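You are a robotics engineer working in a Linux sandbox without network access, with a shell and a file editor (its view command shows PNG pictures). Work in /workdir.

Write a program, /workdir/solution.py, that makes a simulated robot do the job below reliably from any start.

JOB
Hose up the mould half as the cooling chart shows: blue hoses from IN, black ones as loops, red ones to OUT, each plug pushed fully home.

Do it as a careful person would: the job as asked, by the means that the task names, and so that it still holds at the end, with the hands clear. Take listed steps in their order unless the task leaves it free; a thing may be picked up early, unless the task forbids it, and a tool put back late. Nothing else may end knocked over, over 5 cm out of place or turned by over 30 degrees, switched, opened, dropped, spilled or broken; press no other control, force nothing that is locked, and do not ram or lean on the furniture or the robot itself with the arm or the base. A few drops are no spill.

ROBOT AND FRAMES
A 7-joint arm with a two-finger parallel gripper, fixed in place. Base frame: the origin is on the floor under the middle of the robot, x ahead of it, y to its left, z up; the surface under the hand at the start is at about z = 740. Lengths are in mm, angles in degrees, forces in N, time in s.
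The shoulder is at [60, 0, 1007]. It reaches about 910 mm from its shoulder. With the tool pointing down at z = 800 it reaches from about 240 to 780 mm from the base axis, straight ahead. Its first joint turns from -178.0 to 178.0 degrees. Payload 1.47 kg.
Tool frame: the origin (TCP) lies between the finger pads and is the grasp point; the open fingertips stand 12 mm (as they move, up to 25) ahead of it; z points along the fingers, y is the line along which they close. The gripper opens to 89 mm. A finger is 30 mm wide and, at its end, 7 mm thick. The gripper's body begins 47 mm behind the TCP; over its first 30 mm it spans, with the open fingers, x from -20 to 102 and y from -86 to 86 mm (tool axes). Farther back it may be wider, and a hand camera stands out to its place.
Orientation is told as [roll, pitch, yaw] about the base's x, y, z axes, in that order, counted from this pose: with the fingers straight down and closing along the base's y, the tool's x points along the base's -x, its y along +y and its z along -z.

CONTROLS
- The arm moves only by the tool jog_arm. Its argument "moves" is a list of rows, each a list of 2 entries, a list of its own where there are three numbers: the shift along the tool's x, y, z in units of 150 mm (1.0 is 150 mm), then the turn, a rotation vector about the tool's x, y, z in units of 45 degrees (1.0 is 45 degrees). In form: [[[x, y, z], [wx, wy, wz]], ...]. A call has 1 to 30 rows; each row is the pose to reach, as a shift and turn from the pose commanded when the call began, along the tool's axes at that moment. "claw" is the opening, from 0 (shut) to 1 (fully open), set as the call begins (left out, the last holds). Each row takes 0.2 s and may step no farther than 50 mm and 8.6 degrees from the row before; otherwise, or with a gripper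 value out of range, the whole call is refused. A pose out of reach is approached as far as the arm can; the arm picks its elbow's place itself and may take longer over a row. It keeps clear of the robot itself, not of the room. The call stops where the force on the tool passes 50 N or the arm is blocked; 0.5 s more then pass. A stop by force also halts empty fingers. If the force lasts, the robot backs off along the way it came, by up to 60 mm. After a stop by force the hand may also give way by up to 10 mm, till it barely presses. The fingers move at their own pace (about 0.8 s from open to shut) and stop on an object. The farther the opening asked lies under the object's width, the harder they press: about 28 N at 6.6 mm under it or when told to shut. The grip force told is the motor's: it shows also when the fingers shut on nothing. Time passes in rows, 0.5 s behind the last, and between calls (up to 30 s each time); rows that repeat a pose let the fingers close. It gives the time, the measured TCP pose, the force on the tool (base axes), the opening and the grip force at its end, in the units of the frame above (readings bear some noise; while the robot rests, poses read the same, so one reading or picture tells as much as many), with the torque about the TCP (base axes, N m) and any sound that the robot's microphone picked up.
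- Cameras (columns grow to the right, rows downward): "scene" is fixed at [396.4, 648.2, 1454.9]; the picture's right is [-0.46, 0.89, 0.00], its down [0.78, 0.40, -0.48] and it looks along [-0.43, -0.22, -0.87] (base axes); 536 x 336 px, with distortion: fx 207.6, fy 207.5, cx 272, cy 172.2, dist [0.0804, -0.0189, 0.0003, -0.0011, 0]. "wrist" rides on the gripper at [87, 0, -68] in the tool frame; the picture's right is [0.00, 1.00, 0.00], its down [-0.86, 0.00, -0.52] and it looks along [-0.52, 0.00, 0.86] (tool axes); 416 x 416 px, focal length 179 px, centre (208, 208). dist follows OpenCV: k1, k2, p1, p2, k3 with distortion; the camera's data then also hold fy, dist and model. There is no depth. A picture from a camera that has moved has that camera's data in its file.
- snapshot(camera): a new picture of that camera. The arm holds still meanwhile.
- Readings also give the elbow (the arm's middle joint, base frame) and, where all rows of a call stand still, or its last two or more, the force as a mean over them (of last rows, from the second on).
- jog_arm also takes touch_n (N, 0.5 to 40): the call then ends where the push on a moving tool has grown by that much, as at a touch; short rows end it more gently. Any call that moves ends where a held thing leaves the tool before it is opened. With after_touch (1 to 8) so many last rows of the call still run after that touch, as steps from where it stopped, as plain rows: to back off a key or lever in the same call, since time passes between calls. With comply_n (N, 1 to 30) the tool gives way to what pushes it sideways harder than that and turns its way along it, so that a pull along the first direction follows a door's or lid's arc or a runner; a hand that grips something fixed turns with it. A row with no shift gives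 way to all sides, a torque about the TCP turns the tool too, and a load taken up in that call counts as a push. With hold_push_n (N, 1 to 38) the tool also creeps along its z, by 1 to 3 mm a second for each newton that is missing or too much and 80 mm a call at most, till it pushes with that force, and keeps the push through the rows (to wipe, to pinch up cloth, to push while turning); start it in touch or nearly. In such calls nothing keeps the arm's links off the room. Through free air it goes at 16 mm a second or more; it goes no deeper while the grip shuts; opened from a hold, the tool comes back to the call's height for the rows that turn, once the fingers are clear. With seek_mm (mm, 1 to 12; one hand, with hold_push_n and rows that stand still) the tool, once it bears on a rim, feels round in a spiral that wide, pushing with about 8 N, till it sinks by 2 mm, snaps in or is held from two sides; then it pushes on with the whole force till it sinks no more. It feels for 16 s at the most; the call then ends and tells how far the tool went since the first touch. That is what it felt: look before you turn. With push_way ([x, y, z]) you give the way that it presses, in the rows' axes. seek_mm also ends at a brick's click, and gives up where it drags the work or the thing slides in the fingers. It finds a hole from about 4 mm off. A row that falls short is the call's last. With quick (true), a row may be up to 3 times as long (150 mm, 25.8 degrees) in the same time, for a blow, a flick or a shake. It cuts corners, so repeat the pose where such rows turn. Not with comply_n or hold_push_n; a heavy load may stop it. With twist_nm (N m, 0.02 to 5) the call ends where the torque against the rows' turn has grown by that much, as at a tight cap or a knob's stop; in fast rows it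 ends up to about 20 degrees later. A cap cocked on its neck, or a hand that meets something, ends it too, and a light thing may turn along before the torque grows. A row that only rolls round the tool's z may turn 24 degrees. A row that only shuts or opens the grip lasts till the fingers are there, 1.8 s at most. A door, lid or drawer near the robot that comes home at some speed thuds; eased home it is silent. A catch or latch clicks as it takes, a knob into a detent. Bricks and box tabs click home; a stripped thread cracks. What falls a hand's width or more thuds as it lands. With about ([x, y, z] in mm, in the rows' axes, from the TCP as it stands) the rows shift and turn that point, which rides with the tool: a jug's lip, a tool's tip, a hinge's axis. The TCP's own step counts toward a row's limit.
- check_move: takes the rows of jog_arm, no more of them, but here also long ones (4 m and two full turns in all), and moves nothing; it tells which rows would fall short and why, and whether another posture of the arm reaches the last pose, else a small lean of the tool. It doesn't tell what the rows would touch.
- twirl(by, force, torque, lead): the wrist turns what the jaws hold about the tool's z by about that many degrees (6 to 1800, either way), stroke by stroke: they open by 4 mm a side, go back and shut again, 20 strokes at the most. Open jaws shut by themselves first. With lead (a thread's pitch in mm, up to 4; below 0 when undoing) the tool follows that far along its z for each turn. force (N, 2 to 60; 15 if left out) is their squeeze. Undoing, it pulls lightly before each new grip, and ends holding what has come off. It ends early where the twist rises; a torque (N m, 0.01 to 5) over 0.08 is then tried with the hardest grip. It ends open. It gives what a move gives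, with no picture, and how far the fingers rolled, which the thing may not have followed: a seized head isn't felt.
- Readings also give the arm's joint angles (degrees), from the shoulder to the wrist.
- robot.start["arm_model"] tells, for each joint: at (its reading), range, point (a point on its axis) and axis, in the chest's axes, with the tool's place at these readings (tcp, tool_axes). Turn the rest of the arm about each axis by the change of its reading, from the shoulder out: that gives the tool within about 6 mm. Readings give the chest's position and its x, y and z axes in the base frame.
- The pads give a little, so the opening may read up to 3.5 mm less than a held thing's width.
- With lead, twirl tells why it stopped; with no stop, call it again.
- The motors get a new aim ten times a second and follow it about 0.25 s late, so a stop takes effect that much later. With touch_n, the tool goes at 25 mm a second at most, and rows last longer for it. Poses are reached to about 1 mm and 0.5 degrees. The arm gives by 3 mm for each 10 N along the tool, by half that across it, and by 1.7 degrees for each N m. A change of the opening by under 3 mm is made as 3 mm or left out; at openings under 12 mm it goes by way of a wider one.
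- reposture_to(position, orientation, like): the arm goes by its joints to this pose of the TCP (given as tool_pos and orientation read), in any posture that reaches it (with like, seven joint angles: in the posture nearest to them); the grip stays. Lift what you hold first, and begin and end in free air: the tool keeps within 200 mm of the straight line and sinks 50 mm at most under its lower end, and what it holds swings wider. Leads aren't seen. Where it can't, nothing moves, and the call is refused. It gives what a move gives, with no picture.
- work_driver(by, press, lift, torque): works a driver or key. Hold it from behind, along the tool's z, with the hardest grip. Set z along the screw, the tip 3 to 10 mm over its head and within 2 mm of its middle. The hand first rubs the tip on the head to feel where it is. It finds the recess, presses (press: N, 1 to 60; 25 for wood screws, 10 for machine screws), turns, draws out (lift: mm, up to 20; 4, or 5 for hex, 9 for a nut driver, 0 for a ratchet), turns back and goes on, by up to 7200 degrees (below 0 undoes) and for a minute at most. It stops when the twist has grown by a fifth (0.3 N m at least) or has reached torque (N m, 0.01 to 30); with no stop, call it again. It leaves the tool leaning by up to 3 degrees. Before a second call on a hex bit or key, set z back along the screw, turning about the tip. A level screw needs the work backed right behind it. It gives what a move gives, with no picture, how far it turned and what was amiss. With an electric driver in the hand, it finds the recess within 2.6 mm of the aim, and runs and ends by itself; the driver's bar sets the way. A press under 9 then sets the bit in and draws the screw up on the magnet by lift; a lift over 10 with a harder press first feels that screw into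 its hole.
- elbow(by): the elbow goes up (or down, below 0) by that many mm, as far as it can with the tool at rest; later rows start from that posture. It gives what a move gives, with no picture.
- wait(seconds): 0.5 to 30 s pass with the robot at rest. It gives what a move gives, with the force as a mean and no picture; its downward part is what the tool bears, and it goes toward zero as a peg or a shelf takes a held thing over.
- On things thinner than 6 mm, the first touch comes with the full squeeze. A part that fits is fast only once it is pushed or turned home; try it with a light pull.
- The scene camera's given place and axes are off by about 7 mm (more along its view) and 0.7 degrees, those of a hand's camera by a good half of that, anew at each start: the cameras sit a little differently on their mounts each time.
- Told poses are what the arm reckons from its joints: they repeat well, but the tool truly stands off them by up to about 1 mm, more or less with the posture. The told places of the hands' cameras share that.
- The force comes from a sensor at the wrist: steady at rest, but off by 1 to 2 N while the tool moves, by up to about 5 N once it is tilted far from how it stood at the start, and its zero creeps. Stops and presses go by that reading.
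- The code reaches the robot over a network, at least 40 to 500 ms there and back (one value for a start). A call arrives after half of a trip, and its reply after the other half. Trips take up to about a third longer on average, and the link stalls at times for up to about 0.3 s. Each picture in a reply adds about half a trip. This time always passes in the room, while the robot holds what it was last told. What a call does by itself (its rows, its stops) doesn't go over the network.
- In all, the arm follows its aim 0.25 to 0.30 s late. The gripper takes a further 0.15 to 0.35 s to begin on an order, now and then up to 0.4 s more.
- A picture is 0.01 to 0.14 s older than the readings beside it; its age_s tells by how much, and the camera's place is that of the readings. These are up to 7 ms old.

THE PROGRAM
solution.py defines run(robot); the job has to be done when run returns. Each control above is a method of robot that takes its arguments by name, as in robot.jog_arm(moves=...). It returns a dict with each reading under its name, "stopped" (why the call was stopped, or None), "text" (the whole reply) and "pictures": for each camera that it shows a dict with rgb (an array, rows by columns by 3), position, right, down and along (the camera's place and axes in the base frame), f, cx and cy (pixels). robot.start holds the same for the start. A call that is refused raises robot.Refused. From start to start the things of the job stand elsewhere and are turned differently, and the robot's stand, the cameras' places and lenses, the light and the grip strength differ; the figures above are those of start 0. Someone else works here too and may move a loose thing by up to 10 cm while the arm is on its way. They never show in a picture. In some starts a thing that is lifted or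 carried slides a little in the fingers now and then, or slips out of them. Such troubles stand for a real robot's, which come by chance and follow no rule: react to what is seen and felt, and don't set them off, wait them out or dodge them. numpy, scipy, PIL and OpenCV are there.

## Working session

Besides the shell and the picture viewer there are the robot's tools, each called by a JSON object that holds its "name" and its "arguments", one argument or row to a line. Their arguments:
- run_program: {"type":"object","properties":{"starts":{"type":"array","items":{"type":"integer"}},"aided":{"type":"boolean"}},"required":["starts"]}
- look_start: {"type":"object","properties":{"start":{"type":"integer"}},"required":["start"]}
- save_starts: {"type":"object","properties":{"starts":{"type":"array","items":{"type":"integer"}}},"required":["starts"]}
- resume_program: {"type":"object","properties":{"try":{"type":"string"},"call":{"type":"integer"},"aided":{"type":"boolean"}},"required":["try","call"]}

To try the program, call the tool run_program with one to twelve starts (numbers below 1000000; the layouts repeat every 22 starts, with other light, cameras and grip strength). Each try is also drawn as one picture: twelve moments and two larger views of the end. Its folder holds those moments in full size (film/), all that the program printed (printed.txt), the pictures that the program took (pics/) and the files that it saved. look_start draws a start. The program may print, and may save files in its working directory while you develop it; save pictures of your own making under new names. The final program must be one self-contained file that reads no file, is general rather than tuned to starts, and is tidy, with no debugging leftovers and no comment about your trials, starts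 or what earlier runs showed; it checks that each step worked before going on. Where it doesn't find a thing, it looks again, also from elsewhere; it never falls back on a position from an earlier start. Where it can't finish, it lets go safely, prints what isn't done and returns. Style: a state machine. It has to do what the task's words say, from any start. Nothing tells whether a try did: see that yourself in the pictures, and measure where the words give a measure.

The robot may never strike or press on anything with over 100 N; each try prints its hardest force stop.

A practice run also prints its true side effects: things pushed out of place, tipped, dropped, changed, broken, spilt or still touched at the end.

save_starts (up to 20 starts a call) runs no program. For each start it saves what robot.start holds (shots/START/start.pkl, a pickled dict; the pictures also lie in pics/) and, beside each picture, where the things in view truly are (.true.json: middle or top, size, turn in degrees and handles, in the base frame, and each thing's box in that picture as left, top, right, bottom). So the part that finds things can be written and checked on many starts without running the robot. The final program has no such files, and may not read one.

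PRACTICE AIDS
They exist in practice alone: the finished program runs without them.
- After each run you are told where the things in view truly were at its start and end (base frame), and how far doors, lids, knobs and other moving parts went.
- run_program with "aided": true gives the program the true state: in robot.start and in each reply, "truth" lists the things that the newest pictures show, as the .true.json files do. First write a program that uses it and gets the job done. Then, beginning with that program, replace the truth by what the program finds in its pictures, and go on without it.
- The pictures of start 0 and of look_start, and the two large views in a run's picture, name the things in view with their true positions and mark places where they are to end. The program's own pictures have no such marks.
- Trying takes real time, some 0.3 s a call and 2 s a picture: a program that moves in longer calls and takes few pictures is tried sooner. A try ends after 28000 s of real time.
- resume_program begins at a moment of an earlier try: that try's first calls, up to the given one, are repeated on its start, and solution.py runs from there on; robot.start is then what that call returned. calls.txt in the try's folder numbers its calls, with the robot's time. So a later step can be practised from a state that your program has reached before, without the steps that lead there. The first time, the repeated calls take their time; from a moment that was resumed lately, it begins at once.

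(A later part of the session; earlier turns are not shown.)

```bash
cd /workdir && cat src/10_head.py src/20_arm.py src/25_hand.py src/30_view.py
```

```text
"""Hose up a mould half as its cooling chart shows.

Lengths are in mm, angles in degrees, forces in N.  The mould and its two manifolds
are called the rig.  Rig coordinates are (into the port face, to the left, up), from
the middle of the row of ports.
"""
import contextlib
import copy
import functools
import itertools

import cv2
import numpy as np
from scipy import ndimage
from scipy.optimize import least_squares
from scipy.spatial.transform import Rotation

UP = np.array([0.0, 0.0, 1.0])
SHOULDER = np.array([60.0, 0.0, 1007.0])
WRIST_BEHIND, WRIST_ASIDE = 250.0, 76.0
STRETCH = (170.0, 640.0)
PUSHING_STRETCH = 612.0
NOMINAL_BENCH = 740.0
FULL_OPENING = 89.0

# The rig: where each port lies along the face, and how high things stand.
PORTS = {"IN A": 291.0, "IN B": 249.0,
         **{str(k + 1): 147.0 - 42.0 * k for k in range(8)},
         "OUT A": -249.0, "OUT B": -291.0}
PORT_HEIGHT = 48.0
MANIFOLD_SPAN = 540.0
MANIFOLD = ((0.0, 226.0, -40.0), (46.0, 314.0, 44.0))
MOULD = ((0.0, -178.0, -48.0), (128.0, 178.0, 44.0))
BASE_PLATE = ((-6.0, -200.0, -48.0), (134.0, 200.0, -35.0))
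MOULD_TOP = ((20.0, -140.0, 44.0), (128.0, 140.0, 53.0))
GUIDE_PIN = ((13.0, 151.0, 44.0), (115.0, 165.0, 86.0))
PIPE = ((46.0, 178.0, -48.0), (150.0, 300.0, 44.0))
CHART_MIDDLE = (268.0, 0.0, 127.0)
BENCH_FRONT, BENCH_SIDE = -238.0, 500.0
TRAVEL_HEIGHT, DRAG_HEIGHT = 200.0, 22.0

# The hoses.  A plug is measured along its axis from its middle, the pin being ahead.
HOSE_LENGTH = {"blue": 322.0, "black": 262.0, "red": 322.0}
HOSE_RADIUS = 3.5
PLUG_RADIUS = 8.5
PLUG_HALF = 20.0
PLUG_BODY = ((-20.0, 4.5), (-17.5, 6.8), (-14.5, 8.4), (1.3, 8.4))
PLUG_COLLAR = ((1.3, 7.6), (11.0, 7.6))
PLUG_FACE = ((11.0, 7.0),)
PLUG_PIN = ((11.0, 2.3), (19.5, 2.0))
GRIP_BEHIND, GRIP_DEPTH = 10.5, 17.5
FAIR_GRIP = 1.2
CIRCLE = np.array([(np.cos(a), np.sin(a)) for a in np.arange(12) * np.pi / 6])
PAINT = {"bench": (95, 95, 95), "blue": (45, 80, 160), "red": (150, 36, 32), "black": (42, 42, 42),
         "brass": (135, 104, 34), "dull brass": (60, 46, 18), "steel": (170, 170, 170)}


class Trouble(Exception):
    """A step did not work out as it should."""


def unit(v):
    v = np.asarray(v, float)
    return v / np.maximum(np.linalg.norm(v, axis=-1, keepdims=True), 1e-9)


def wrap(angle):
    return (angle + 180.0) % 360.0 - 180.0


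def direction(yaw, pitch=0.0):
    """Unit vector with this compass angle, raised by pitch."""
    yaw, pitch = np.radians(yaw), np.radians(pitch)
    return np.array([np.cos(yaw) * np.cos(pitch), np.sin(yaw) * np.cos(pitch), np.sin(pitch)])


def compass(v):
    return float(np.degrees(np.arctan2(v[1], v[0])))


def ramp(x, low, high):
    return np.clip((x - low) / (high - low), 0.0, 1.0)


def sample(image, uv):
    """Bilinear look-up of pixel positions (..., 2) in a picture."""
    return ndimage.map_coordinates(image, [uv[..., 1], uv[..., 0]], order=1, mode="nearest")


# ---------------------------------------------------------------------------- the arm

class Pose:
    """A tool pose.  The hand faces along yaw with its camera behind it; pitch raises
    that direction and roll turns the hand about it.  The yaw is not wrapped, so it
    also tells on which side of its travel the wrist stands."""

    FLIP = np.diag([-1.0, 1.0, -1.0])

    def __init__(self, position, yaw, pitch=0.0, roll=0.0):
        self.position = np.array(position, float)
        self.yaw, self.pitch, self.roll = float(yaw), float(pitch), float(roll)

    @property
    def angles(self):
        return [self.roll, -self.pitch, wrap(self.yaw)]

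    @property
    def axes(self):
        return Rotation.from_euler("xyz", self.angles, degrees=True).as_matrix() @ self.FLIP

    def shifted(self, by):
        return Pose(self.position + by, self.yaw, self.pitch, self.roll)

    def at_height(self, z):
        return self.shifted(UP * (z - self.position[2]))

    def toward(self, other, share, swing=False):
        """The pose part way to another: in a line, or swinging round the shoulder."""
        position = self.position + share * (other.position - self.position)
        if swing:
            a, b = self.position - SHOULDER, other.position - SHOULDER
            radius = (1 - share) * np.hypot(*a[:2]) + share * np.hypot(*b[:2])
            bearing = compass(a) + share * wrap(compass(b) - compass(a))
            position[:2] = (SHOULDER + radius * direction(bearing))[:2]
        mine = np.array([self.yaw, self.pitch, self.roll])
        return Pose(position, *(mine + share * ([other.yaw, other.pitch, other.roll] - mine)))

    @property
    def stretch(self):
        """How far the wrist stands from the shoulder."""
        tool = self.axes[:, 2]
        offset = self.position - SHOULDER - WRIST_BEHIND * tool
        outward = unit(offset * [1, 1, 0])
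        return float(np.linalg.norm(offset - WRIST_ASIDE * unit(outward - (outward @ tool) * tool)))

    @property
    def reachable(self):
        return STRETCH[0] < self.stretch < STRETCH[1]

    def within_reach(self):
        """The same pose, moved in or out as far as the arm needs it to."""
        pose, outward = self, unit((self.position - SHOULDER) * [1, 1, 0])
        for _ in range(60):
            if STRETCH[0] + 15.0 < pose.stretch < STRETCH[1] - 20.0:
                break
            pose = pose.shifted(outward * (8.0 if pose.stretch < 400.0 else -8.0))
        return pose

    def within_travel(self, limit=168.0):
        """The same pose, turned as far as the wrist needs it to be."""
        wrist = wrist_angle(self.position, self.yaw)
        return Pose(self.position, self.yaw + wrist - np.clip(wrist, -limit, limit), self.pitch, self.roll)


def wrist_angle(position, yaw):
    """What the last joint reads for a hand pointing down, with the elbow upright."""
    return compass(position - SHOULDER) + 180.0 - yaw


def yaw_within_travel(position, yaw, wrist=0.0):
    """The same direction, unwrapped so that the wrist stands nearest to this angle."""
    return yaw + 360.0 * round((wrist_angle(position, yaw) - wrist) / 360.0)


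class Arm:
    """Moves the tool between poses and keeps track of the pose that is commanded."""

    def __init__(self, robot):
        self.robot = robot
        self.reading = robot.start
        self.aim = self.pose
        self.heard = ""
        self.opening = FULL_OPENING

    @property
    def pose(self):
        roll, pitch, yaw = self.reading["orientation"]
        position = np.array(self.reading["tool_pos"], float)
        yaw = yaw_within_travel(position, yaw, self.reading["joint angles"][6])
        return Pose(position, yaw, -pitch, roll)

    @property
    def width(self):
        return self.reading["width"]

    @property
    def holding(self):
        return self.opening < HOSE_RADIUS < self.width

    @property
    def force(self):
        return np.array(self.reading.get("mean force", self.reading["wrist_force"]), float)

    def rows_through(self, waypoints, step, turn, swing):
        poses, last = [], self.aim
        for goal in waypoints:
            trace = [last.toward(goal, s, swing).position for s in np.linspace(0, 1, 9)]
            length = np.linalg.norm(np.diff(trace, axis=0), axis=1).sum()
            angle = np.linalg.norm([goal.yaw - last.yaw, abs(goal.pitch - last.pitch)
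                                    + abs(goal.roll - last.roll)])
            count = int(np.ceil(max(length / step, angle / turn, 1e-3)))
            poses += [last.toward(goal, (k + 1) / count, swing) for k in range(count)]
            last = goal
        return poses

    def move(self, *waypoints, step=42.0, turn=7.5, swing=False, opening=None, rest=0, **guard):
        """Go through the waypoints.  Returns why the move was stopped, or None."""
        poses = self.rows_through(waypoints, step, turn, swing)
        poses += poses[-1:] * rest
        if opening is not None:
            self.opening = opening
            guard["claw"] = float(np.clip(opening / FULL_OPENING, 0.0, 1.0))
        self.heard = ""
        while poses:
            count = 22 if len(poses) > 22 else len(poses)
            batch, poses = poses[:count], poses[count:]
            axes = self.aim.axes
            rows = [[(axes.T @ (p.position - self.aim.position) / 150.0).tolist(),
                     (Rotation.from_matrix(axes.T @ p.axes).as_rotvec(degrees=True) / 45.0).tolist()]
                    for p in batch]
            self.reading = self.robot.jog_arm(moves=rows, **guard)
            self.heard += str(self.reading.get("heard", ""))
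            self.aim = batch[-1]
            if self.reading["stopped"]:
                self.aim = self.pose
                return self.reading["stopped"]
        return None

    def miss(self, goal):
        """How far the tool stands off a pose, in mm and in degrees."""
        pose = self.pose
        angle = Rotation.from_matrix(pose.axes.T @ goal.axes).magnitude()
        return np.linalg.norm(pose.position - goal.position), np.degrees(angle)

    def travel(self, *waypoints, **how):
        """A move through free air, which has to arrive."""
        stopped = self.move(*waypoints, **how)
        distance, angle = self.miss(waypoints[-1])
        if not stopped and (distance > 2.0 or angle > 1.2) and np.linalg.norm(self.force) < 6.0:
            self.move(self.aim, rest=2)
            self.aim = self.pose
            stopped = self.move(waypoints[-1], step=20.0, rest=1)
            distance, angle = self.miss(waypoints[-1])
        if stopped or distance > 4.0 or angle > 2.5:
            self.aim = self.pose
            raise Trouble(f"the arm fell short of its aim ({stopped or 'not reached'})")

    def grip(self, opening):
        self.move(self.aim, opening=opening, rest=2)

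    def reposture(self, goal):
        """Go to a pose high over the bench by the joints, ending with the elbow upright."""
        offset = goal.position - SHOULDER
        stretch = np.hypot(offset[0], offset[1]) - 400.0
        like = [compass(offset), 0.16 * stretch, 0.0, 120.0 - 0.16 * stretch, 0.0, 60.0 - abs(goal.pitch),
                np.clip(wrist_angle(goal.position, goal.yaw), -170.0, 170.0)]
        try:
            self.reading = self.robot.reposture_to(position=goal.position.tolist(), orientation=goal.angles,
                                                   like=[float(angle) for angle in like])
        except self.robot.Refused:
            self.travel(goal, swing=True)
        self.aim = self.pose
        if self.reading["stopped"]:
            raise Trouble(f"the arm was stopped on its way ({self.reading['stopped']})")

    def photograph(self, lens):
        picture = self.robot.snapshot(camera="wrist")["pictures"]["wrist"]
        return View(picture, lens, self.pose, self.width)


def fingertip_reach(opening):
    """How far the fingertips stand ahead of the TCP; they ride on 55 mm links."""
    return np.sqrt(55.0 ** 2 - (opening / 2 - 9.0) ** 2) - 30.0


def hand_parts(opening):
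    """The corners of the hand's convex parts in tool axes: both fingertips, then the
    fingers' roots and links, the body and the camera."""
    gap, tip = opening / 2, fingertip_reach(opening)
    outlines = [(15.5, [(gap, tip), (gap + 7, tip), (gap + 13, tip - 37), (gap, tip - 37)]),
                (13.0, [(gap + 2, tip - 35), (gap + 17, tip - 35), (gap + 35, tip - 60),
                        (gap + 2, tip - 52)]),
                (14.0, [(gap + 2, tip - 46), (gap / 1.6 + 54, tip - 63), (gap / 1.6 + 56, tip / 2 - 72),
                        (60, -95), (10, -76)])]
    parts = [np.array([(x, side * y, z) for y, z in outline for x in (-half, half)])
             for half, outline in outlines for side in (-1, 1)]
    for layers in (((-20, 20, 42, -47), (-24, 28, 49, -55), (-40, 40, 55, -110)),
                   ((70, 103, 23, -54), (70, 103, 23, -90))):
        parts.append(np.array([(x, y, z) for back, front, half, z in layers
                               for x in (back, front) for y in (-half, half)], float))
    return parts


@functools.lru_cache(maxsize=None)
def hand_points(opening):
    """Points all over the hand, in tool axes."""
    shares = np.linspace(0.0, 1.0, 7)[:, None]
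    return np.concatenate([a + shares * (b - a) for part in hand_parts(opening)
                           for a, b in itertools.combinations(part, 2)])


# ---------------------------------------------------------------------------- pictures

class View:
    """A wrist picture.  The lens holds what calibration adds to the camera's told data:
    a shift and a turn in its own axes and a change of its focal length."""

    def __init__(self, picture, lens, pose, opening):
        self.picture, self.pose, self.opening = picture, pose, opening
        self.calibrate(lens)
        rgb = np.asarray(picture["rgb"], np.float32) + 1.0
        plain = rgb[rgb.max(axis=2) < 1.45 * rgb.min(axis=2)]
        plain = plain[plain[:, 1] > 0.8 * np.median(plain[:, 1])]
        cast = np.median(plain / plain.mean(axis=1, keepdims=True), axis=0)
        self.rgb = rgb / cast.astype(np.float32)
        self.grey = self.rgb.mean(axis=2)
        hand = self.silhouette([pose.position + part @ pose.axes.T
                                for part in hand_parts(opening)[:-1]])
        hand[[0, -1]], hand[:, [0, -1]] = True, True
        self.clearance = ndimage.distance_transform_edt(~hand)

    def calibrate(self, lens):
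        p = self.picture
        told = np.column_stack([p["right"], p["down"], p["along"]])
        self.origin = p["position"] + told @ lens[:3]
        self.axes = told @ Rotation.from_rotvec(lens[3:6]).as_matrix()
        self.focal = p["f"] * (1.0 + lens[6])
        self.centre = np.array([p["cx"], p["cy"]]) - 0.5
        self.matrix = np.vstack([np.c_[self.focal * np.eye(2), self.centre], UP]) @ self.axes.T

    def project(self, points):
        local = (points - self.origin) @ self.axes
        return local[..., :2] / np.maximum(local[..., 2:], 1.0) * self.focal + self.centre

    def rays(self, uv):
        flat = (np.asarray(uv, float) - self.centre) / self.focal
        return unit(np.concatenate([flat, np.ones_like(flat[..., :1])], axis=-1) @ self.axes.T)

    def on_level(self, uv, z):
        rays = self.rays(uv)
        return self.origin + rays * ((z - self.origin[2]) / np.minimum(rays[..., 2:], -1e-3))

    def silhouette(self, solids):
        """Mask of convex solids, each given by its corners."""
        mask = np.zeros(self.grey.shape, np.uint8)
        for corners in solids:
            outline = cv2.convexHull((16 * self.project(corners).clip(-4000, 4000)).astype(np.int32))
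            cv2.fillConvexPoly(mask, outline, 1, shift=4)
        return mask > 0

    def shows(self, uv, margin=3.0):
        """Whether pixels lie in the picture and clear of the hand."""
        return sample(self.clearance, np.atleast_2d(uv)).reshape(uv.shape[:-1]) > margin

    def sees(self, point, margin=3.0):
        return (point - self.origin) @ self.axes[:, 2] > 15.0 and self.shows(self.project(point), margin)
```

```bash
cd /workdir && cat src/40_rig.py src/50_plugs.py
```

```text
# ---------------------------------------------------------------------------- the rig

class Rig:
    def __init__(self, origin, yaw):
        self.origin, self.yaw = np.array(origin, float), float(yaw)
        self.inward, self.left = direction(yaw), direction(yaw + 90.0)
        self.axes = np.column_stack([self.inward, self.left, UP])
        self.bench = self.origin[2] - PORT_HEIGHT

    def local(self, points):
        return (points - self.origin) @ self.axes

    def world(self, *local):
        return self.origin + self.axes @ local

    def above_bench(self, ahead, left, height):
        return self.world(ahead, left, height - PORT_HEIGHT)

    def port(self, name):
        return self.world(0.0, PORTS[name], 0.0)

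    def corners(self, box, side=1):
        return self.origin + (np.array(list(itertools.product(*zip(*box)))) * [1, side, 1]) @ self.axes.T

    def manifolds(self):
        """The corners of the IN block and of the OUT block."""
        return [self.corners(MANIFOLD, side) for side in (1, -1)]

    def clearance(self, pose, opening):
        """How near the hand comes to the rig."""
        points = self.local(pose.position + hand_points(opening) @ pose.axes.T)
        points[:, 1] = np.abs(points[:, 1])
        low, high = np.array([MOULD, MOULD_TOP, BASE_PLATE, GUIDE_PIN, MANIFOLD, PIPE]).swapaxes(0, 1)
        outside = np.maximum(low - points[:, None], points[:, None] - high).clip(0.0)
        return np.sqrt((outside ** 2).sum(axis=2).min())

    def seated(self, colour, name):
        """A plug as it sits home in a port."""
        return Plug(colour, self.port(name) - 10.0 * self.inward, self.yaw)


def manifold_masks(view):
    """Where the picture shows thick blue things and thick red things."""
    red, green, blue = np.moveaxis(view.rgb, 2, 0)
    masks = []
    for mask in ((blue > 1.9 * red) & (blue > 1.4 * green) & (blue > 35),
                 (red > 2.1 * green) & (red > 2.1 * blue) & (red > 45)):
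        mask = cv2.morphologyEx(mask.astype(np.uint8), cv2.MORPH_CLOSE, np.ones((3, 3), np.uint8))
        mask = ndimage.binary_fill_holes(mask).astype(np.uint8)
        masks.append(cv2.morphologyEx(mask, cv2.MORPH_OPEN, np.ones((9, 9), np.uint8)))
    return masks


def manifold_spots(view):
    """For blue and for red, where blocks of a manifold's size stand on the bench."""
    spots = []
    for mask in manifold_masks(view):
        count, labels = cv2.connectedComponents(mask)
        found = []
        for label in range(1, count):
            points = view.on_level(np.argwhere(labels == label)[:, ::-1], NOMINAL_BENCH + 65.0)
            spread = np.sqrt(np.abs(np.linalg.eigvalsh(np.cov(points[:, :2].T))))
            middle = points.mean(axis=0)
            if 9.0 < spread[0] and spread[1] < 60.0 and np.hypot(*middle[:2]) < 1000.0:
                found.append(middle)
        spots.append(found)
    return spots


def rough_rig(views):
    """The rig as told by a blue and a red block at the right distance, or None."""
    blues, reds = ([spot for spots in column for spot in spots]
                   for column in zip(*map(manifold_spots, views)))
    pairs = []
    for blue, red in itertools.product(blues, reds):
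        middle, yaw = (blue + red) / 2, compass(blue - red) - 90.0
        error = abs(np.linalg.norm(blue - red) - MANIFOLD_SPAN)
        if error < 70.0 and abs(wrap(compass(middle) - yaw)) < 60.0:
            pairs.append((error, middle - 15.0 * direction(yaw), yaw))
    if not pairs:
        return None
    _, middle, yaw = min(pairs, key=lambda pair: pair[0])
    return Rig([middle[0], middle[1], NOMINAL_BENCH + PORT_HEIGHT], yaw)


def match_manifolds(views, rig):
    """Shift a rough rig till its manifolds cover the blue and the red blocks in the
    pictures.  Gives the rig and the share by which the worse of the two overlaps."""
    masks = [[mask > 0 for mask in manifold_masks(view)] for view in views]

    def placed(x):
        return Rig(rig.world(x[0], x[1], 0.0), rig.yaw + x[2] / 5.0)

    def overlaps(x):
        common, drawn = np.zeros(2), np.ones(2)
        for view, pair in zip(views, masks):
            for k, block in enumerate(placed(x).manifolds()):
                outline = view.silhouette([block]) & (view.clearance > 6.0)
                common[k] += np.count_nonzero(outline & pair[k])
                drawn[k] += np.count_nonzero(outline)
        return common / drawn

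    x = np.zeros(3)
    for stride in (16.0, 8.0, 4.0, 2.0):
        for _ in range(6):
            trials = [x] + [x + sign * stride * axis for axis in np.eye(3) for sign in (-1, 1)]
            best = int(np.argmax([overlaps(trial).sum() for trial in trials]))
            x = trials[best]
            if best == 0:
                break
    return placed(x), overlaps(x).min()


def port_scores(view, rig, name, reach, pitch):
    """How much the face round a port looks like a brass ring and like a dark bore, for
    each shift up to reach.  Gives the two maps and the face point of each entry."""
    span = np.arange(-reach - 13.0, reach + 13.01, pitch)
    points = rig.port(name) + span[None, :, None] * rig.left + span[:, None, None] * UP
    uv = view.project(points)
    half = int(round(13.0 / pitch))
    radius = np.hypot(*np.mgrid[-half:half + 1, -half:half + 1]) * pitch
    ring = np.exp(-((radius - 10.0) / 1.6) ** 2).astype(np.float32)
    bore = (ramp(radius, 2.0, 3.8) - 0.45 * ramp(radius, 4.2, 6.0)).astype(np.float32)
    brass = sample(view.rgb[..., 1] - view.rgb[..., 2], uv)
    ring_score = cv2.matchTemplate(brass, ring, cv2.TM_CCOEFF_NORMED)
    bore_score = cv2.matchTemplate(sample(view.grey, uv), bore, cv2.TM_CCOEFF_NORMED,
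                                   mask=(radius < 7.0).astype(np.float32))
    inner = (slice(half, -half),) * 2
    seen = view.shows(uv[inner], margin=6.0)
    return np.nan_to_num(ring_score) * seen, np.nan_to_num(bore_score).clip(-1, 1) * seen, points[inner]


def ports_in_sight(view, rig):
    names = []
    for name in PORTS:
        sight = rig.port(name) - view.origin
        if (view.shows(view.project(rig.port(name)), margin=8.0) and np.linalg.norm(sight) < 360.0
                and unit(sight) @ rig.inward > 0.42):
            names.append(name)
    return names


def sight_ports(view, rig, reach):
    """The pixel of each empty port that is found within reach of where the rig has it."""
    sightings = {}
    for name in ports_in_sight(view, rig):
        ring, bore, points = port_scores(view, rig, name, reach, 0.5)
        score = ndimage.gaussian_filter(ndimage.maximum_filter(ring, 5) + bore, 0.7)
        row, column = np.unravel_index(score.argmax(), score.shape)
        inside = 0 < row < score.shape[0] - 1 and 0 < column < score.shape[1] - 1
        if inside and bore[row, column] > 0.55 and score[row, column] > 1.0:
            near = (slice(max(row - 3, 0), row + 4), slice(max(column - 3, 0), column + 4))
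            weight = np.maximum(bore[near] - 0.85 * bore[near].max(), 0.0)
            point = (points[near] * weight[..., None]).sum(axis=(0, 1)) / weight.sum()
            sightings[name] = view.project(point)
    return sightings


def fit_rig(views, sightings, rig, lens):
    """The rig's pose and the lens that explain the sightings best, and their misfit."""
    prior = np.array([4.0, 4.0, 4.0, 0.008, 0.008, 0.008, 0.004])

    def errors(x):
        trial = Rig(x[:3], x[3])
        rows = []
        for view, seen in zip(views, sightings):
            view.calibrate(x[4:])
            rows += [view.project(trial.port(name)) - uv for name, uv in seen.items()]
        return np.concatenate(rows)

    def residuals(x):
        level = (x[2] - NOMINAL_BENCH - PORT_HEIGHT) / 10.0
        return np.concatenate([errors(x) / 0.5, x[4:] / prior, [level]])

    x = least_squares(residuals, np.concatenate([rig.origin, [rig.yaw], lens]), loss="soft_l1",
                      x_scale=np.concatenate([[4.0, 4.0, 4.0, 0.5], prior])).x
    return Rig(x[:3], x[3]), x[4:], float(np.median(np.abs(errors(x))))


def measure_rig(views, rig, lens):
    """Refine a rough rig and calibrate the wrist camera on its ports."""
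    for reach in (20.0, 10.0, 4.0):
        sightings = [sight_ports(view, rig, reach) for view in views]
        if sum(len(seen) >= 2 for seen in sightings) < 3:
            raise Trouble("too few ports were seen")
        rig, lens, misfit = fit_rig(views, sightings, rig, lens)
    names = set().union(*sightings)
    if misfit > 0.8 or len(names) < len(PORTS) - 1:
        raise Trouble("the ports that were seen do not fit the mould")
    return rig, lens


# ---------------------------------------------------------------------------- plugs

def shades(rgb, ground):
    """How much each pixel has the colour of each hose, and of brass.  Black is told by
    how much darker than the ground a pixel is."""
    red, green, blue = np.moveaxis(rgb, 2, 0)
    shade = {"brass": ramp((green - blue) / (green + blue + 12.0), 0.05, 0.33),
             "red": ramp((red - green) / (red + green + 12.0), 0.13, 0.44),
             "blue": ramp((blue - red) / (blue + red + 12.0), 0.10, 0.46)}
    shade["red"] *= 1.0 - ramp(shade["brass"], 0.3, 0.9)
    coloured = ramp(sum(shade.values()), 0.0, 0.5)
    shade["black"] = ramp(1.0 - rgb.mean(axis=2) / ground, 0.24, 0.54) * (1.0 - coloured)
    return shade


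class Sight:
    """A picture sorted into the colours of the hoses and the brass of their plugs.
    For each colour, `shade` tells how much a pixel has it and `known` whether the pixel
    can tell at all, which it cannot on the hand or on a like-coloured part of the rig."""

    def __init__(self, view, rig):
        self.view = view
        size = int(np.clip(45.0 * view.focal / (view.origin[2] - rig.bench), 15, 75)) | 1
        ground = cv2.morphologyEx(cv2.GaussianBlur(view.grey, (0, 0), 1.0), cv2.MORPH_CLOSE,
                                  np.ones((size, size), np.uint8))
        self.shade = shades(cv2.GaussianBlur(view.rgb, (0, 0), 0.5), ground)

        def beside(solids):
            mask = cv2.dilate(view.silhouette(solids).astype(np.uint8), np.ones((5, 5), np.uint8))
            return ((mask == 0) & (view.clearance > 2.0)).astype(np.float32)

        blocks = rig.manifolds()
        self.known = {"brass": beside([]), "blue": beside(blocks[:1]), "red": beside(blocks[1:]),
                      "black": beside(blocks + [rig.corners(MOULD), rig.corners(BASE_PLATE)])}


class Plug:
    def __init__(self, colour, centre, yaw, pitch=0.0, quality=0.0):
        self.colour, self.centre = colour, np.array(centre, float)
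        self.yaw, self.pitch, self.quality = float(yaw), float(pitch), quality
        self.axis = direction(yaw, pitch)

    def at(self, along):
        return self.centre + np.multiply.outer(along, self.axis)

    def same_as(self, other):
        return np.linalg.norm(self.at([-15.0, 15.0]) - other.at([-15.0, 15.0]), axis=1).max() < 6.0

    def rings(self, profile):
        side = direction(self.yaw + 90.0)
        circle = CIRCLE @ np.array([side, np.cross(self.axis, side)])
        return np.concatenate([self.at(along) + radius * circle for along, radius in profile])


class PlugPatch:
    """The part of one picture round a plug, for comparing with drawings of it."""

    FINE = 4

    def __init__(self, sight, plug):
        self.view = sight.view
        around = plug.rings(((-23.0, 5.0), (-17.0, 13.0), (14.0, 13.0)))
        uv = self.view.project(around)
        limit = np.array(self.view.grey.shape[::-1])
        self.low = np.clip(np.floor(uv.min(axis=0)) - 3, 0, limit - 4).astype(int)
        high = np.clip(np.ceil(uv.max(axis=0)) + 4, self.low + 4, limit).astype(int)
        self.size = high - self.low
        window = (slice(self.low[1], high[1]), slice(self.low[0], high[0]))
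        self.shade = np.stack([sight.shade[c][window] for c in (plug.colour, "brass")])
        self.weight = np.stack([sight.known[c][window] for c in (plug.colour, "brass")])
        others = sum(sight.shade[c][window] for c in ("blue", "red") if c != plug.colour)
        self.weight *= (1.0 - ramp(others, 0.2, 0.7)) * self.view.silhouette([around])[window]

    def draw(self, plug):
        """The shades of its own colour and of brass that a plug gives.  The camera blurs
        colour more than brightness."""
        stub = ((-30.0, HOSE_RADIUS), (-20.0, HOSE_RADIUS))
        layers = [(stub, plug.colour), (PLUG_BODY, plug.colour), (PLUG_COLLAR, "brass"),
                  (PLUG_FACE, "dull brass"), (PLUG_PIN, "steel")]
        if (self.view.origin - plug.centre) @ plug.axis < PLUG_COLLAR[0][0]:
            layers.reverse()
        canvas = np.full((*(self.size[::-1] * self.FINE), 3), PAINT["bench"], np.uint8)
        for profile, colour in layers:
            uv = (self.view.project(plug.rings(profile)) - self.low + 0.5) * self.FINE - 0.5
            outline = cv2.convexHull((16 * uv.clip(-8000, 8000)).astype(np.int32))
            cv2.fillConvexPoly(canvas, outline, PAINT[colour], shift=4)
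        rgb = cv2.resize(canvas, self.size.tolist(), interpolation=cv2.INTER_AREA).astype(np.float32)
        tint = rgb - (rgb @ np.float32([0.3, 0.59, 0.11]))[..., None]
        rgb = cv2.GaussianBlur(rgb - tint, (0, 0), 0.7) + cv2.GaussianBlur(tint, (0, 0), 1.2)
        shade = shades(rgb, 1.1 * PAINT["bench"][0])
        return np.stack([shade[plug.colour], shade["brass"]])

    def errors(self, plug):
        return (self.weight * (self.draw(plug) - self.shade)).ravel()

    def likeness(self, plug):
        """For body and collar: the sums that correlate the drawing with the picture."""
        drawn, seen = self.draw(plug) * self.weight, self.shade * self.weight
        return [(a * b).sum(axis=(1, 2)) for a, b in ((drawn, seen), (drawn, drawn), (seen, seen))]


def fit_plug(sights, plug, doubt=(20.0, 20.0, 4.0, 40.0, 8.0), frame=np.eye(3)):
    """Move a plug till its drawing matches the pictures.  The doubt tells how far it may
    stray along the axes of frame, in yaw and in pitch."""
    sights = [s for s in sights if s.view.sees(plug.centre)]
    sights = sorted(sights, key=lambda s: np.linalg.norm(s.view.origin - plug.centre))[:4]
    if not sights:
        return Plug(plug.colour, plug.centre, plug.yaw, plug.pitch)

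    def placed(x):
        return Plug(plug.colour, plug.centre + frame @ x[:3], plug.yaw + x[3], plug.pitch + x[4])

    def errors(x):
        return np.concatenate([patch.errors(placed(x)) for patch in patches] + [1.5 * x / doubt])

    x, nudges = np.zeros(5), np.diag([0.6, 0.6, 0.6, 2.5, 2.5])
    for _ in range(7):
        patches = [PlugPatch(sight, placed(x)) for sight in sights]
        now = errors(x)
        slope = np.column_stack([(errors(x + d) - errors(x - d)) / (2 * d.sum()) for d in nudges])
        step = -np.linalg.solve(slope.T @ slope, slope.T @ now)
        cost, share = min((np.sum(errors(x + share * step) ** 2), share) for share in (3.0, 1.5, 0.6))
        if cost > 0.998 * (now @ now):
            break
        x = x + share * step
    fitted = placed(x)
    both, drawn, seen = np.sum([patch.likeness(fitted) for patch in patches], axis=0)
    fitted.quality = float(np.min(both / np.sqrt((drawn + 1.0) * (np.maximum(seen, 0.5 * drawn) + 1.0))))
    return fitted


def collar_slide(view, plug):
    """How far a plug between the fingers lies off its place, across the line of sight, as
    told by the edge between its body and its collar.  None if no such edge shows."""
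    _, sideways, tool = view.pose.axes.T
    edge = plug.at(PLUG_COLLAR[0][0]) - PLUG_COLLAR[0][1] * tool
    across = unit(np.cross(sideways, edge - view.origin))
    offsets = np.arange(-18.0, 18.0, 0.25)
    points = edge + offsets[:, None, None] * across + np.linspace(-3.0, 3.0, 7)[:, None] * sideways
    brass = sample(shades(view.rgb, 255.0)["brass"], view.project(points)).mean(axis=1)
    step = np.correlate(brass, np.r_[np.full(16, -1.0), 0.0, np.ones(16)] / 16.0, "valid")
    return offsets[16 + step.argmax()] if step.max() > 0.4 else None
```

```bash
cd /workdir && cat src/55_scene.py src/60_chart.py
```

```text
# ---------------------------------------------------------------------------- the bench

def varied_best(scores, states, count):
    """Indices of high scores that have different states and do not all crowd in one place,
    which is told by a state's first three numbers."""
    def cells(values):
        return values.round().astype(np.int64) @ 1021 ** np.arange(values.shape[1])

    order = np.argsort(-scores)
    order = order[np.sort(np.unique(cells(states[order]), return_index=True)[1])]
    places = cells(states[order, :3] / 4.0)
    grouped = np.argsort(places, kind="stable")
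    rank = np.empty(len(order))
    rank[grouped] = np.arange(len(order)) - np.searchsorted(places[grouped], places[grouped])
    return order[np.argsort(0.12 * rank - scores[order])[:count]]


class Scene:
    """The space over the bench, cut into cells.  For each colour, a cell tells how far the
    pictures agree that it holds that colour.  Bare bench speaks against it in full;
    another colour only in part, as that may stand in front."""

    CELL = 2.5
    COLOURS = (*HOSE_LENGTH, "brass")

    def __init__(self, sights, rig, low=(-330.0, -620.0), high=(110.0, 620.0)):
        self.sights, self.rig = sights, rig
        self.missed = []            # points at which a grip has failed
        self.loops = []             # the links whose hoses arch over the bench
        self.corner = rig.above_bench(*low, self.CELL)
        rows, columns = (int((b - a) / self.CELL) + 1 for a, b in zip(low, high))
        ballots = [self.ballots(sight) for sight in sights]
        cells = np.zeros((5, 40, rows, columns), np.uint8)
        for level in range(cells.shape[1]):
            votes = np.zeros((2, rows, columns, 4), np.float32)
            for view, pair in zip((sight.view for sight in sights), ballots):
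                start = self.corner + level * self.CELL * UP - view.origin
                if start[2] < -20.0:
                    warp = view.matrix @ np.column_stack([rig.left, rig.inward, start / self.CELL])
                    for tally, ballot in zip(votes, pair):
                        tally += (300.0 / start[2]) ** 2 * cv2.warpPerspective(
                            ballot, warp, (columns, rows), flags=cv2.INTER_LINEAR | cv2.WARP_INVERSE_MAP)
            share = np.moveaxis(votes[0] / (votes[1] + 0.08), 2, 0)
            cells[:, level] = 255.0 * np.clip([*share, share.sum(axis=0)], 0.0, 1.0) + 0.5
        self.cells = dict(zip((*self.COLOURS, "any"), cells))

    def ballots(self, sight):
        """For each pixel and colour, its vote for that colour and its whole weight."""
        view = sight.view
        shade = np.dstack([sight.shade[colour] for colour in self.COLOURS]).astype(np.float32)
        taken = cv2.morphologyEx(shade.max(axis=2), cv2.MORPH_CLOSE, np.ones((3, 3), np.uint8))[..., None]
        steep = view.rays(np.dstack(np.indices(view.grey.shape)[::-1]))[..., 2:].clip(-1.0, 0.0)
        weight = np.dstack([sight.known[colour] for colour in self.COLOURS]) * steep ** 2
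        return [(weight * part).astype(np.float32) for part in (shade, 1.0 - 0.65 * (taken - shade))]

    def shade(self, colour, points):
        ahead, left, up = np.moveaxis((points - self.corner) @ self.rig.axes / self.CELL, -1, 0)
        places = [np.maximum(up, 0.0), ahead, left]
        return ndimage.map_coordinates(self.cells[colour], places, order=1, output=float) / 255.0

    def brass_spots(self):
        brass = ndimage.gaussian_filter(self.cells["brass"] / np.float32(255.0), 1.2, mode="nearest")
        peaks = np.argwhere((brass > 0.2) & (brass == ndimage.maximum_filter(brass, (7, 3, 3))))
        points = self.corner + self.CELL * peaks[:, [1, 2, 0]] @ self.rig.axes.T
        ahead, left, _ = self.rig.local(points).T
        return points[(ahead < -7.0) | (np.abs(left) > 322.0)]

    def plugs_at(self, spot):
        """For each colour, the plug that fits best with its collar near this spot."""
        angles = list(itertools.product(np.arange(0.0, 360.0, 12.0), (0.0, -25.0, 25.0)))
        frames = np.array([[direction(yaw, pitch), direction(yaw + 90.0)] for yaw, pitch in angles])
        collars = spot + 3.5 * np.array(list(itertools.product((-1, 0, 1), (-1, 0, 1), (-2, -1, 0, 1))))
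        collars[:, 2] = np.maximum(collars[:, 2], self.rig.bench + PLUG_RADIUS)

        def mean(colour, pattern):
            return self.shade(colour, collars[:, None, None] + np.array(pattern) @ frames).mean(axis=2)

        brass = mean("brass", [(1, -4), (1, 0), (1, 4), (3, 0)])
        unlikely = 0.002 * (collars[:, 2:] - self.rig.bench) + 0.15 * np.abs(frames[:, 0, 2])
        for colour in HOSE_LENGTH:
            body = mean(colour, list(itertools.product((-9, -14, -19), (-6, 0, 6))) + [(-24, 0), (-30, 0)])
            beside = mean(colour, [(-12, -12), (-12, 12), (2, 0), (9, 0)])
            score = body * np.sqrt(brass) - 0.2 * beside - unlikely
            place, turn = np.unravel_index(score.argmax(), score.shape)
            yield Plug(colour, collars[place] - 6.0 * frames[turn, 0], *angles[turn], score.max())

    def loose_plugs(self):
        """All plugs that are not in a port."""
        guesses = [plug for spot in self.brass_spots() for plug in self.plugs_at(spot)]
        plugs, tried = [], []
        for guess in sorted(guesses, key=lambda plug: -plug.quality):
            if guess.quality < 0.15 or any(np.linalg.norm(guess.at(5.0) - other.at(5.0)) < 9.0
                                           for other in plugs + tried):
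                continue
            tried.append(guess)
            plug = fit_plug(self.sights, guess)
            if plug.quality > 0.6:
                plugs.append(plug)
        distinct = []
        for plug in sorted(plugs, key=lambda plug: 0.003 * plug.centre[2] - plug.quality):
            if not any(self.look_alike(plug, other) for other in distinct):
                distinct.append(plug)
        places = [self.rig.local(plug.centre) for plug in distinct]
        return [plug for plug, (ahead, _, up) in zip(distinct, places) if ahead < -40.0 or up < -20.0]

    def look_alike(self, plug, other):
        """Whether two plugs have their collars at one place, as the nearest view has it."""
        view = min((sight.view for sight in self.sights),
                   key=lambda view: (not view.sees(plug.centre), np.linalg.norm(view.origin - plug.centre)))
        across = np.cross(unit(plug.at(4.0) - view.origin), other.at(4.0) - plug.at(4.0))
        return np.linalg.norm(across) < 9.0 or np.linalg.norm(plug.centre - other.centre) < 10.0

    def follow(self, plug, ends, step=8.0, width=300):
        """Follow the hose from a plug to whichever of the ends it leads to.  Gives that end
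        (None if it reaches none) and the points along the hose."""
        length, floor = HOSE_LENGTH[plug.colour], self.rig.bench + HOSE_RADIUS
        ends = [end for end in ends
                if np.linalg.norm(end.at(-PLUG_HALF) - plug.at(-PLUG_HALF)) < length + 20.0]
        turns = np.radians(list(itertools.product((-36, -22, -10, 0, 10, 22, 36), (-14, 0, 14))))
        paths = plug.at([-PLUG_HALF + step, -PLUG_HALF])[None]
        scores, best = np.zeros(1), (0.15, None, None)
        for count in range(1, int((1.07 if ends else 1.0) * length / step) + 1):
            last = unit(paths[:, -1] - paths[:, -2])
            yaw = np.arctan2(last[:, 1:2], last[:, :1]) + turns[:, 0]
            pitch = np.arcsin(last[:, 2:]) + turns[:, 1]
            way = np.dstack([np.cos(yaw) * np.cos(pitch), np.sin(yaw) * np.cos(pitch), np.sin(pitch)])
            tips = paths[:, -1:] + step * way
            tips[..., 2] = np.maximum(tips[..., 2], floor)
            seen = self.shade(plug.colour, np.stack([tips, (tips + paths[:, -1:]) / 2])).mean(axis=0)
            totals = (scores[:, None] + seen - ramp(seen, 0.3, 0.05) - turns ** 2 @ [1.0, 2.5]).ravel()
            tips, way = tips.reshape(-1, 3), way.reshape(-1, 3)
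            gaps = [np.linalg.norm(tips - end.at(-PLUG_HALF), axis=1) for end in ends] or [0.0]
            astray = np.maximum(np.min(gaps, axis=0) - (1.07 * length - count * step + 10.0), 0.0)
            keep = varied_best(totals - 0.1 * astray, np.hstack([tips / [3.0, 3.0, 4.0], 2.0 * way]), width)
            paths = np.concatenate([paths[keep // len(turns)], tips[keep, None]], axis=1)
            scores = totals[keep]
            for end, gap in zip(ends, gaps):
                rating = (scores / count - (gap[keep] / 25.0) ** 2 - 0.3 * (1.0 - way[keep] @ end.axis)
                          - ((count * step - length) / 60.0) ** 2)
                if rating.max() > best[0]:
                    best = (rating.max(), end, paths[rating.argmax(), 1:])
        if best[1]:
            return best[1:]
        return self.follow(plug, []) if ends else (None, paths[scores.argmax(), 1:])

    def plugged(self, name):
        """Whether a collar and the start of a hose stand out of a port."""
        port, inward = self.rig.port(name), self.rig.inward
        collar = self.shade("brass", port + 2.0 * UP - np.outer([4.0, 6.0, 8.0], inward))
        stub = self.shade("any", port - np.outer(np.arange(24.0, 42.0, 3.0), inward))
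        return collar.mean() + stub.mean() > 0.6

    def without(self, path):
        """The scene as it will be once the hose on this path has been moved."""
        cells = ((path - self.corner) @ self.rig.axes / self.CELL)[:, 1::-1].round().astype(np.int32)
        mask = np.zeros(self.cells["any"].shape[1:], np.uint8)
        cv2.polylines(mask, [cells], False, 1, 6)
        cv2.polylines(mask, [cells[:5], cells[-5:]], False, 1, 9)
        scene = copy.copy(self)
        scene.cells = {**self.cells, "any": self.cells["any"] * (mask == 0)}
        return scene

    def with_loop(self, link):
        """The scene as it will be once this link's hose is plugged in."""
        scene = copy.copy(self)
        scene.loops = self.loops + [link]
        return scene

    def off_loops(self, point):
        """How far a point lies outside all loops."""
        return min((link.distance(self.rig, point) for link in self.loops), default=np.inf)

    def clutter(self, point):
        """The share of the bench round a point on which something lies."""
        span = np.arange(-44.0, 45.0, 4.0)
        offsets = np.stack(np.meshgrid(span, span, np.arange(3.0, 60.0, 4.0)), axis=-1)
        taken = self.shade("any", [point[0], point[1], self.rig.bench] + offsets).max(axis=2)
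        weight = np.exp(-(span[:, None] ** 2 + span ** 2) / 1100.0)
        return float((ramp(taken, 0.5, 0.9) * weight).sum() / weight.sum())

    def crowding(self, pose, opening, inner):
        """How much lies in the way of the hand coming down on a thing of half-width inner:
        beside it, out to the backs of the fingers, or above it."""
        def taken(across, heights):
            points = np.array(list(itertools.product(np.linspace(-16.0, 16.0, 9), across, -heights)))
            points[:, 2] += fingertip_reach(opening)
            shade = self.shade("any", pose.position + points @ pose.axes.T).reshape(-1, len(heights))
            return ramp(shade.max(axis=1), 0.6, 0.9).mean()

        beside = np.linspace(inner + 3.5, opening / 2 + 8.0, 5)
        return float(taken(np.r_[beside, -beside], np.arange(1.5, 66.0, 3.0))
                     + taken(np.linspace(-9.0, 9.0, 5), np.arange(14.0 + 2.2 * inner, 66.0, 3.0)))


# ---------------------------------------------------------------------------- the chart

class Link:
    """One hose of the chart: its colour and its two ports."""

    def __init__(self, colour, *ports):
        self.colour, self.ports = colour, ports

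    def distance(self, rig, point):
        """How far a point of the bench lies outside the loop that this hose makes when it is
        plugged in; below zero for a point inside it."""
        ahead, left, _ = rig.local(point)
        low, high = sorted(PORTS[name] for name in self.ports)
        offset = np.abs([min(ahead, -1.0), left - (low + high) / 2])
        size = [0.5 * HOSE_LENGTH[self.colour] - 0.2 * (high - low) + 27.0, (high - low) / 2]
        return np.hypot(*offset) * (1.0 - 1.0 / np.linalg.norm(offset / size, 2.6))

    def __str__(self):
        return f"{self.colour} hose from {self.ports[0]} to {self.ports[1]}"


def chart_dots(rgb):
    """The row of yellow dots that stand for the ports, from left to right."""
    red, green, blue = np.moveaxis(rgb, 2, 0)
    yellow = (green > 1.35 * blue) & (green > 0.62 * red) & (red > green) & (red > 70)
    _, _, boxes, middles = cv2.connectedComponentsWithStats(yellow.astype(np.uint8))
    dots = middles[(boxes[:, 4] > 15) & (boxes[:, 2:4].max(axis=1) < 24)]
    row = dots[:0]
    for a, b in itertools.combinations(dots, 2):
        along = unit(b - a)
        in_line = dots[np.abs((dots - a) @ [-along[1], along[0]]) < 4.0]
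        if abs(along[1]) < 0.25 and len(in_line) > len(row):
            row = in_line
    return row[np.argsort(row[:, 0])]


def pairings(items):
    if not items:
        yield []
    for other in items[1:]:
        for rest in pairings([item for item in items[1:] if item != other]):
            yield [(items[0], other)] + rest


def chart_links(rgb):
    """The links in a square-on picture of the chart, or None.  From each dot a line runs
    down, across and up to another dot."""
    dots = chart_dots(rgb)
    if len(dots) != len(PORTS):
        return None
    pitch = np.median(np.diff(dots[:, 0]))
    paper = cv2.morphologyEx(rgb.mean(axis=2), cv2.MORPH_CLOSE, np.ones((21, 21), np.uint8)) + 1.0
    dark = ndimage.maximum_filter(ramp(1.0 - rgb.min(axis=2) / paper, 0.15, 0.4), 3)
    warmth = ndimage.gaussian_filter((rgb[..., 0] - rgb[..., 2]) / paper, 1.0)

    def ink(a, b):
        return sample(dark, np.linspace(a, b, int(np.linalg.norm(b - a)) + 1))

    def best_line(pair):
        """The inked length of the line that joins two dots best, and its weakest part."""
        a, b = dots[list(pair)]
        lines = []
        for depth in np.arange(0.7 * pitch, 4.5 * pitch):
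            parts = [ink(p + [0.0, 0.4 * pitch], p + [0.0, depth]) for p in (a, b)]
            parts.append(ink(a + [0.0, depth], b + [0.0, depth]))
            lines.append((np.sum(4.0 * np.concatenate(parts) - 3.0), min(part.mean() for part in parts)))
        return max(lines)

    tints = [sample(warmth, dot + np.outer(np.linspace(0.5, 0.8, 5), [0.0, pitch])).mean() for dot in dots]
    colours = ["red" if tint > 0.12 else "blue" if tint < -0.12 else "black" for tint in tints]
    names, links = list(PORTS), []
    for colour, manifold in (("blue", "IN"), ("black", None), ("red", "OUT")):
        own = [k for k in range(len(dots)) if colours[k] == colour]
        lines = {pair: best_line(pair) for pair in itertools.combinations(own, 2)}
        for pair in max(pairings(own), key=lambda pairs: sum(lines[p][0] for p in pairs), default=[]):
            ports = [names[k] for k in pair]
            blocks = [port.split()[0] for port in ports if not port.isdigit()]
            if lines[pair][1] > 0.7 and blocks == ([manifold] if manifold else []):
                links.append(Link(colour, *ports))
    return links if 2 * len(links) == len(PORTS) else None


def read_links(view, rig):
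    """Read the chart, which leans back behind the mould.  None if this view does not tell."""
    up, left = np.mgrid[160.0:-130.0:-1.0, 360.0:-360.0:-1.0][..., None]
    for slope, turn in itertools.product((60.0, 54.0, 66.0, 74.0), (0.0, -6.0, 6.0)):
        board = left * direction(rig.yaw + turn + 90.0) + up * direction(rig.yaw + turn, slope)
        uv = view.project(rig.world(*CHART_MIDDLE) + board).astype(np.float32)
        links = chart_links(cv2.remap(view.rgb, uv, None, cv2.INTER_LINEAR))
        if links:
            return links
    return None
```

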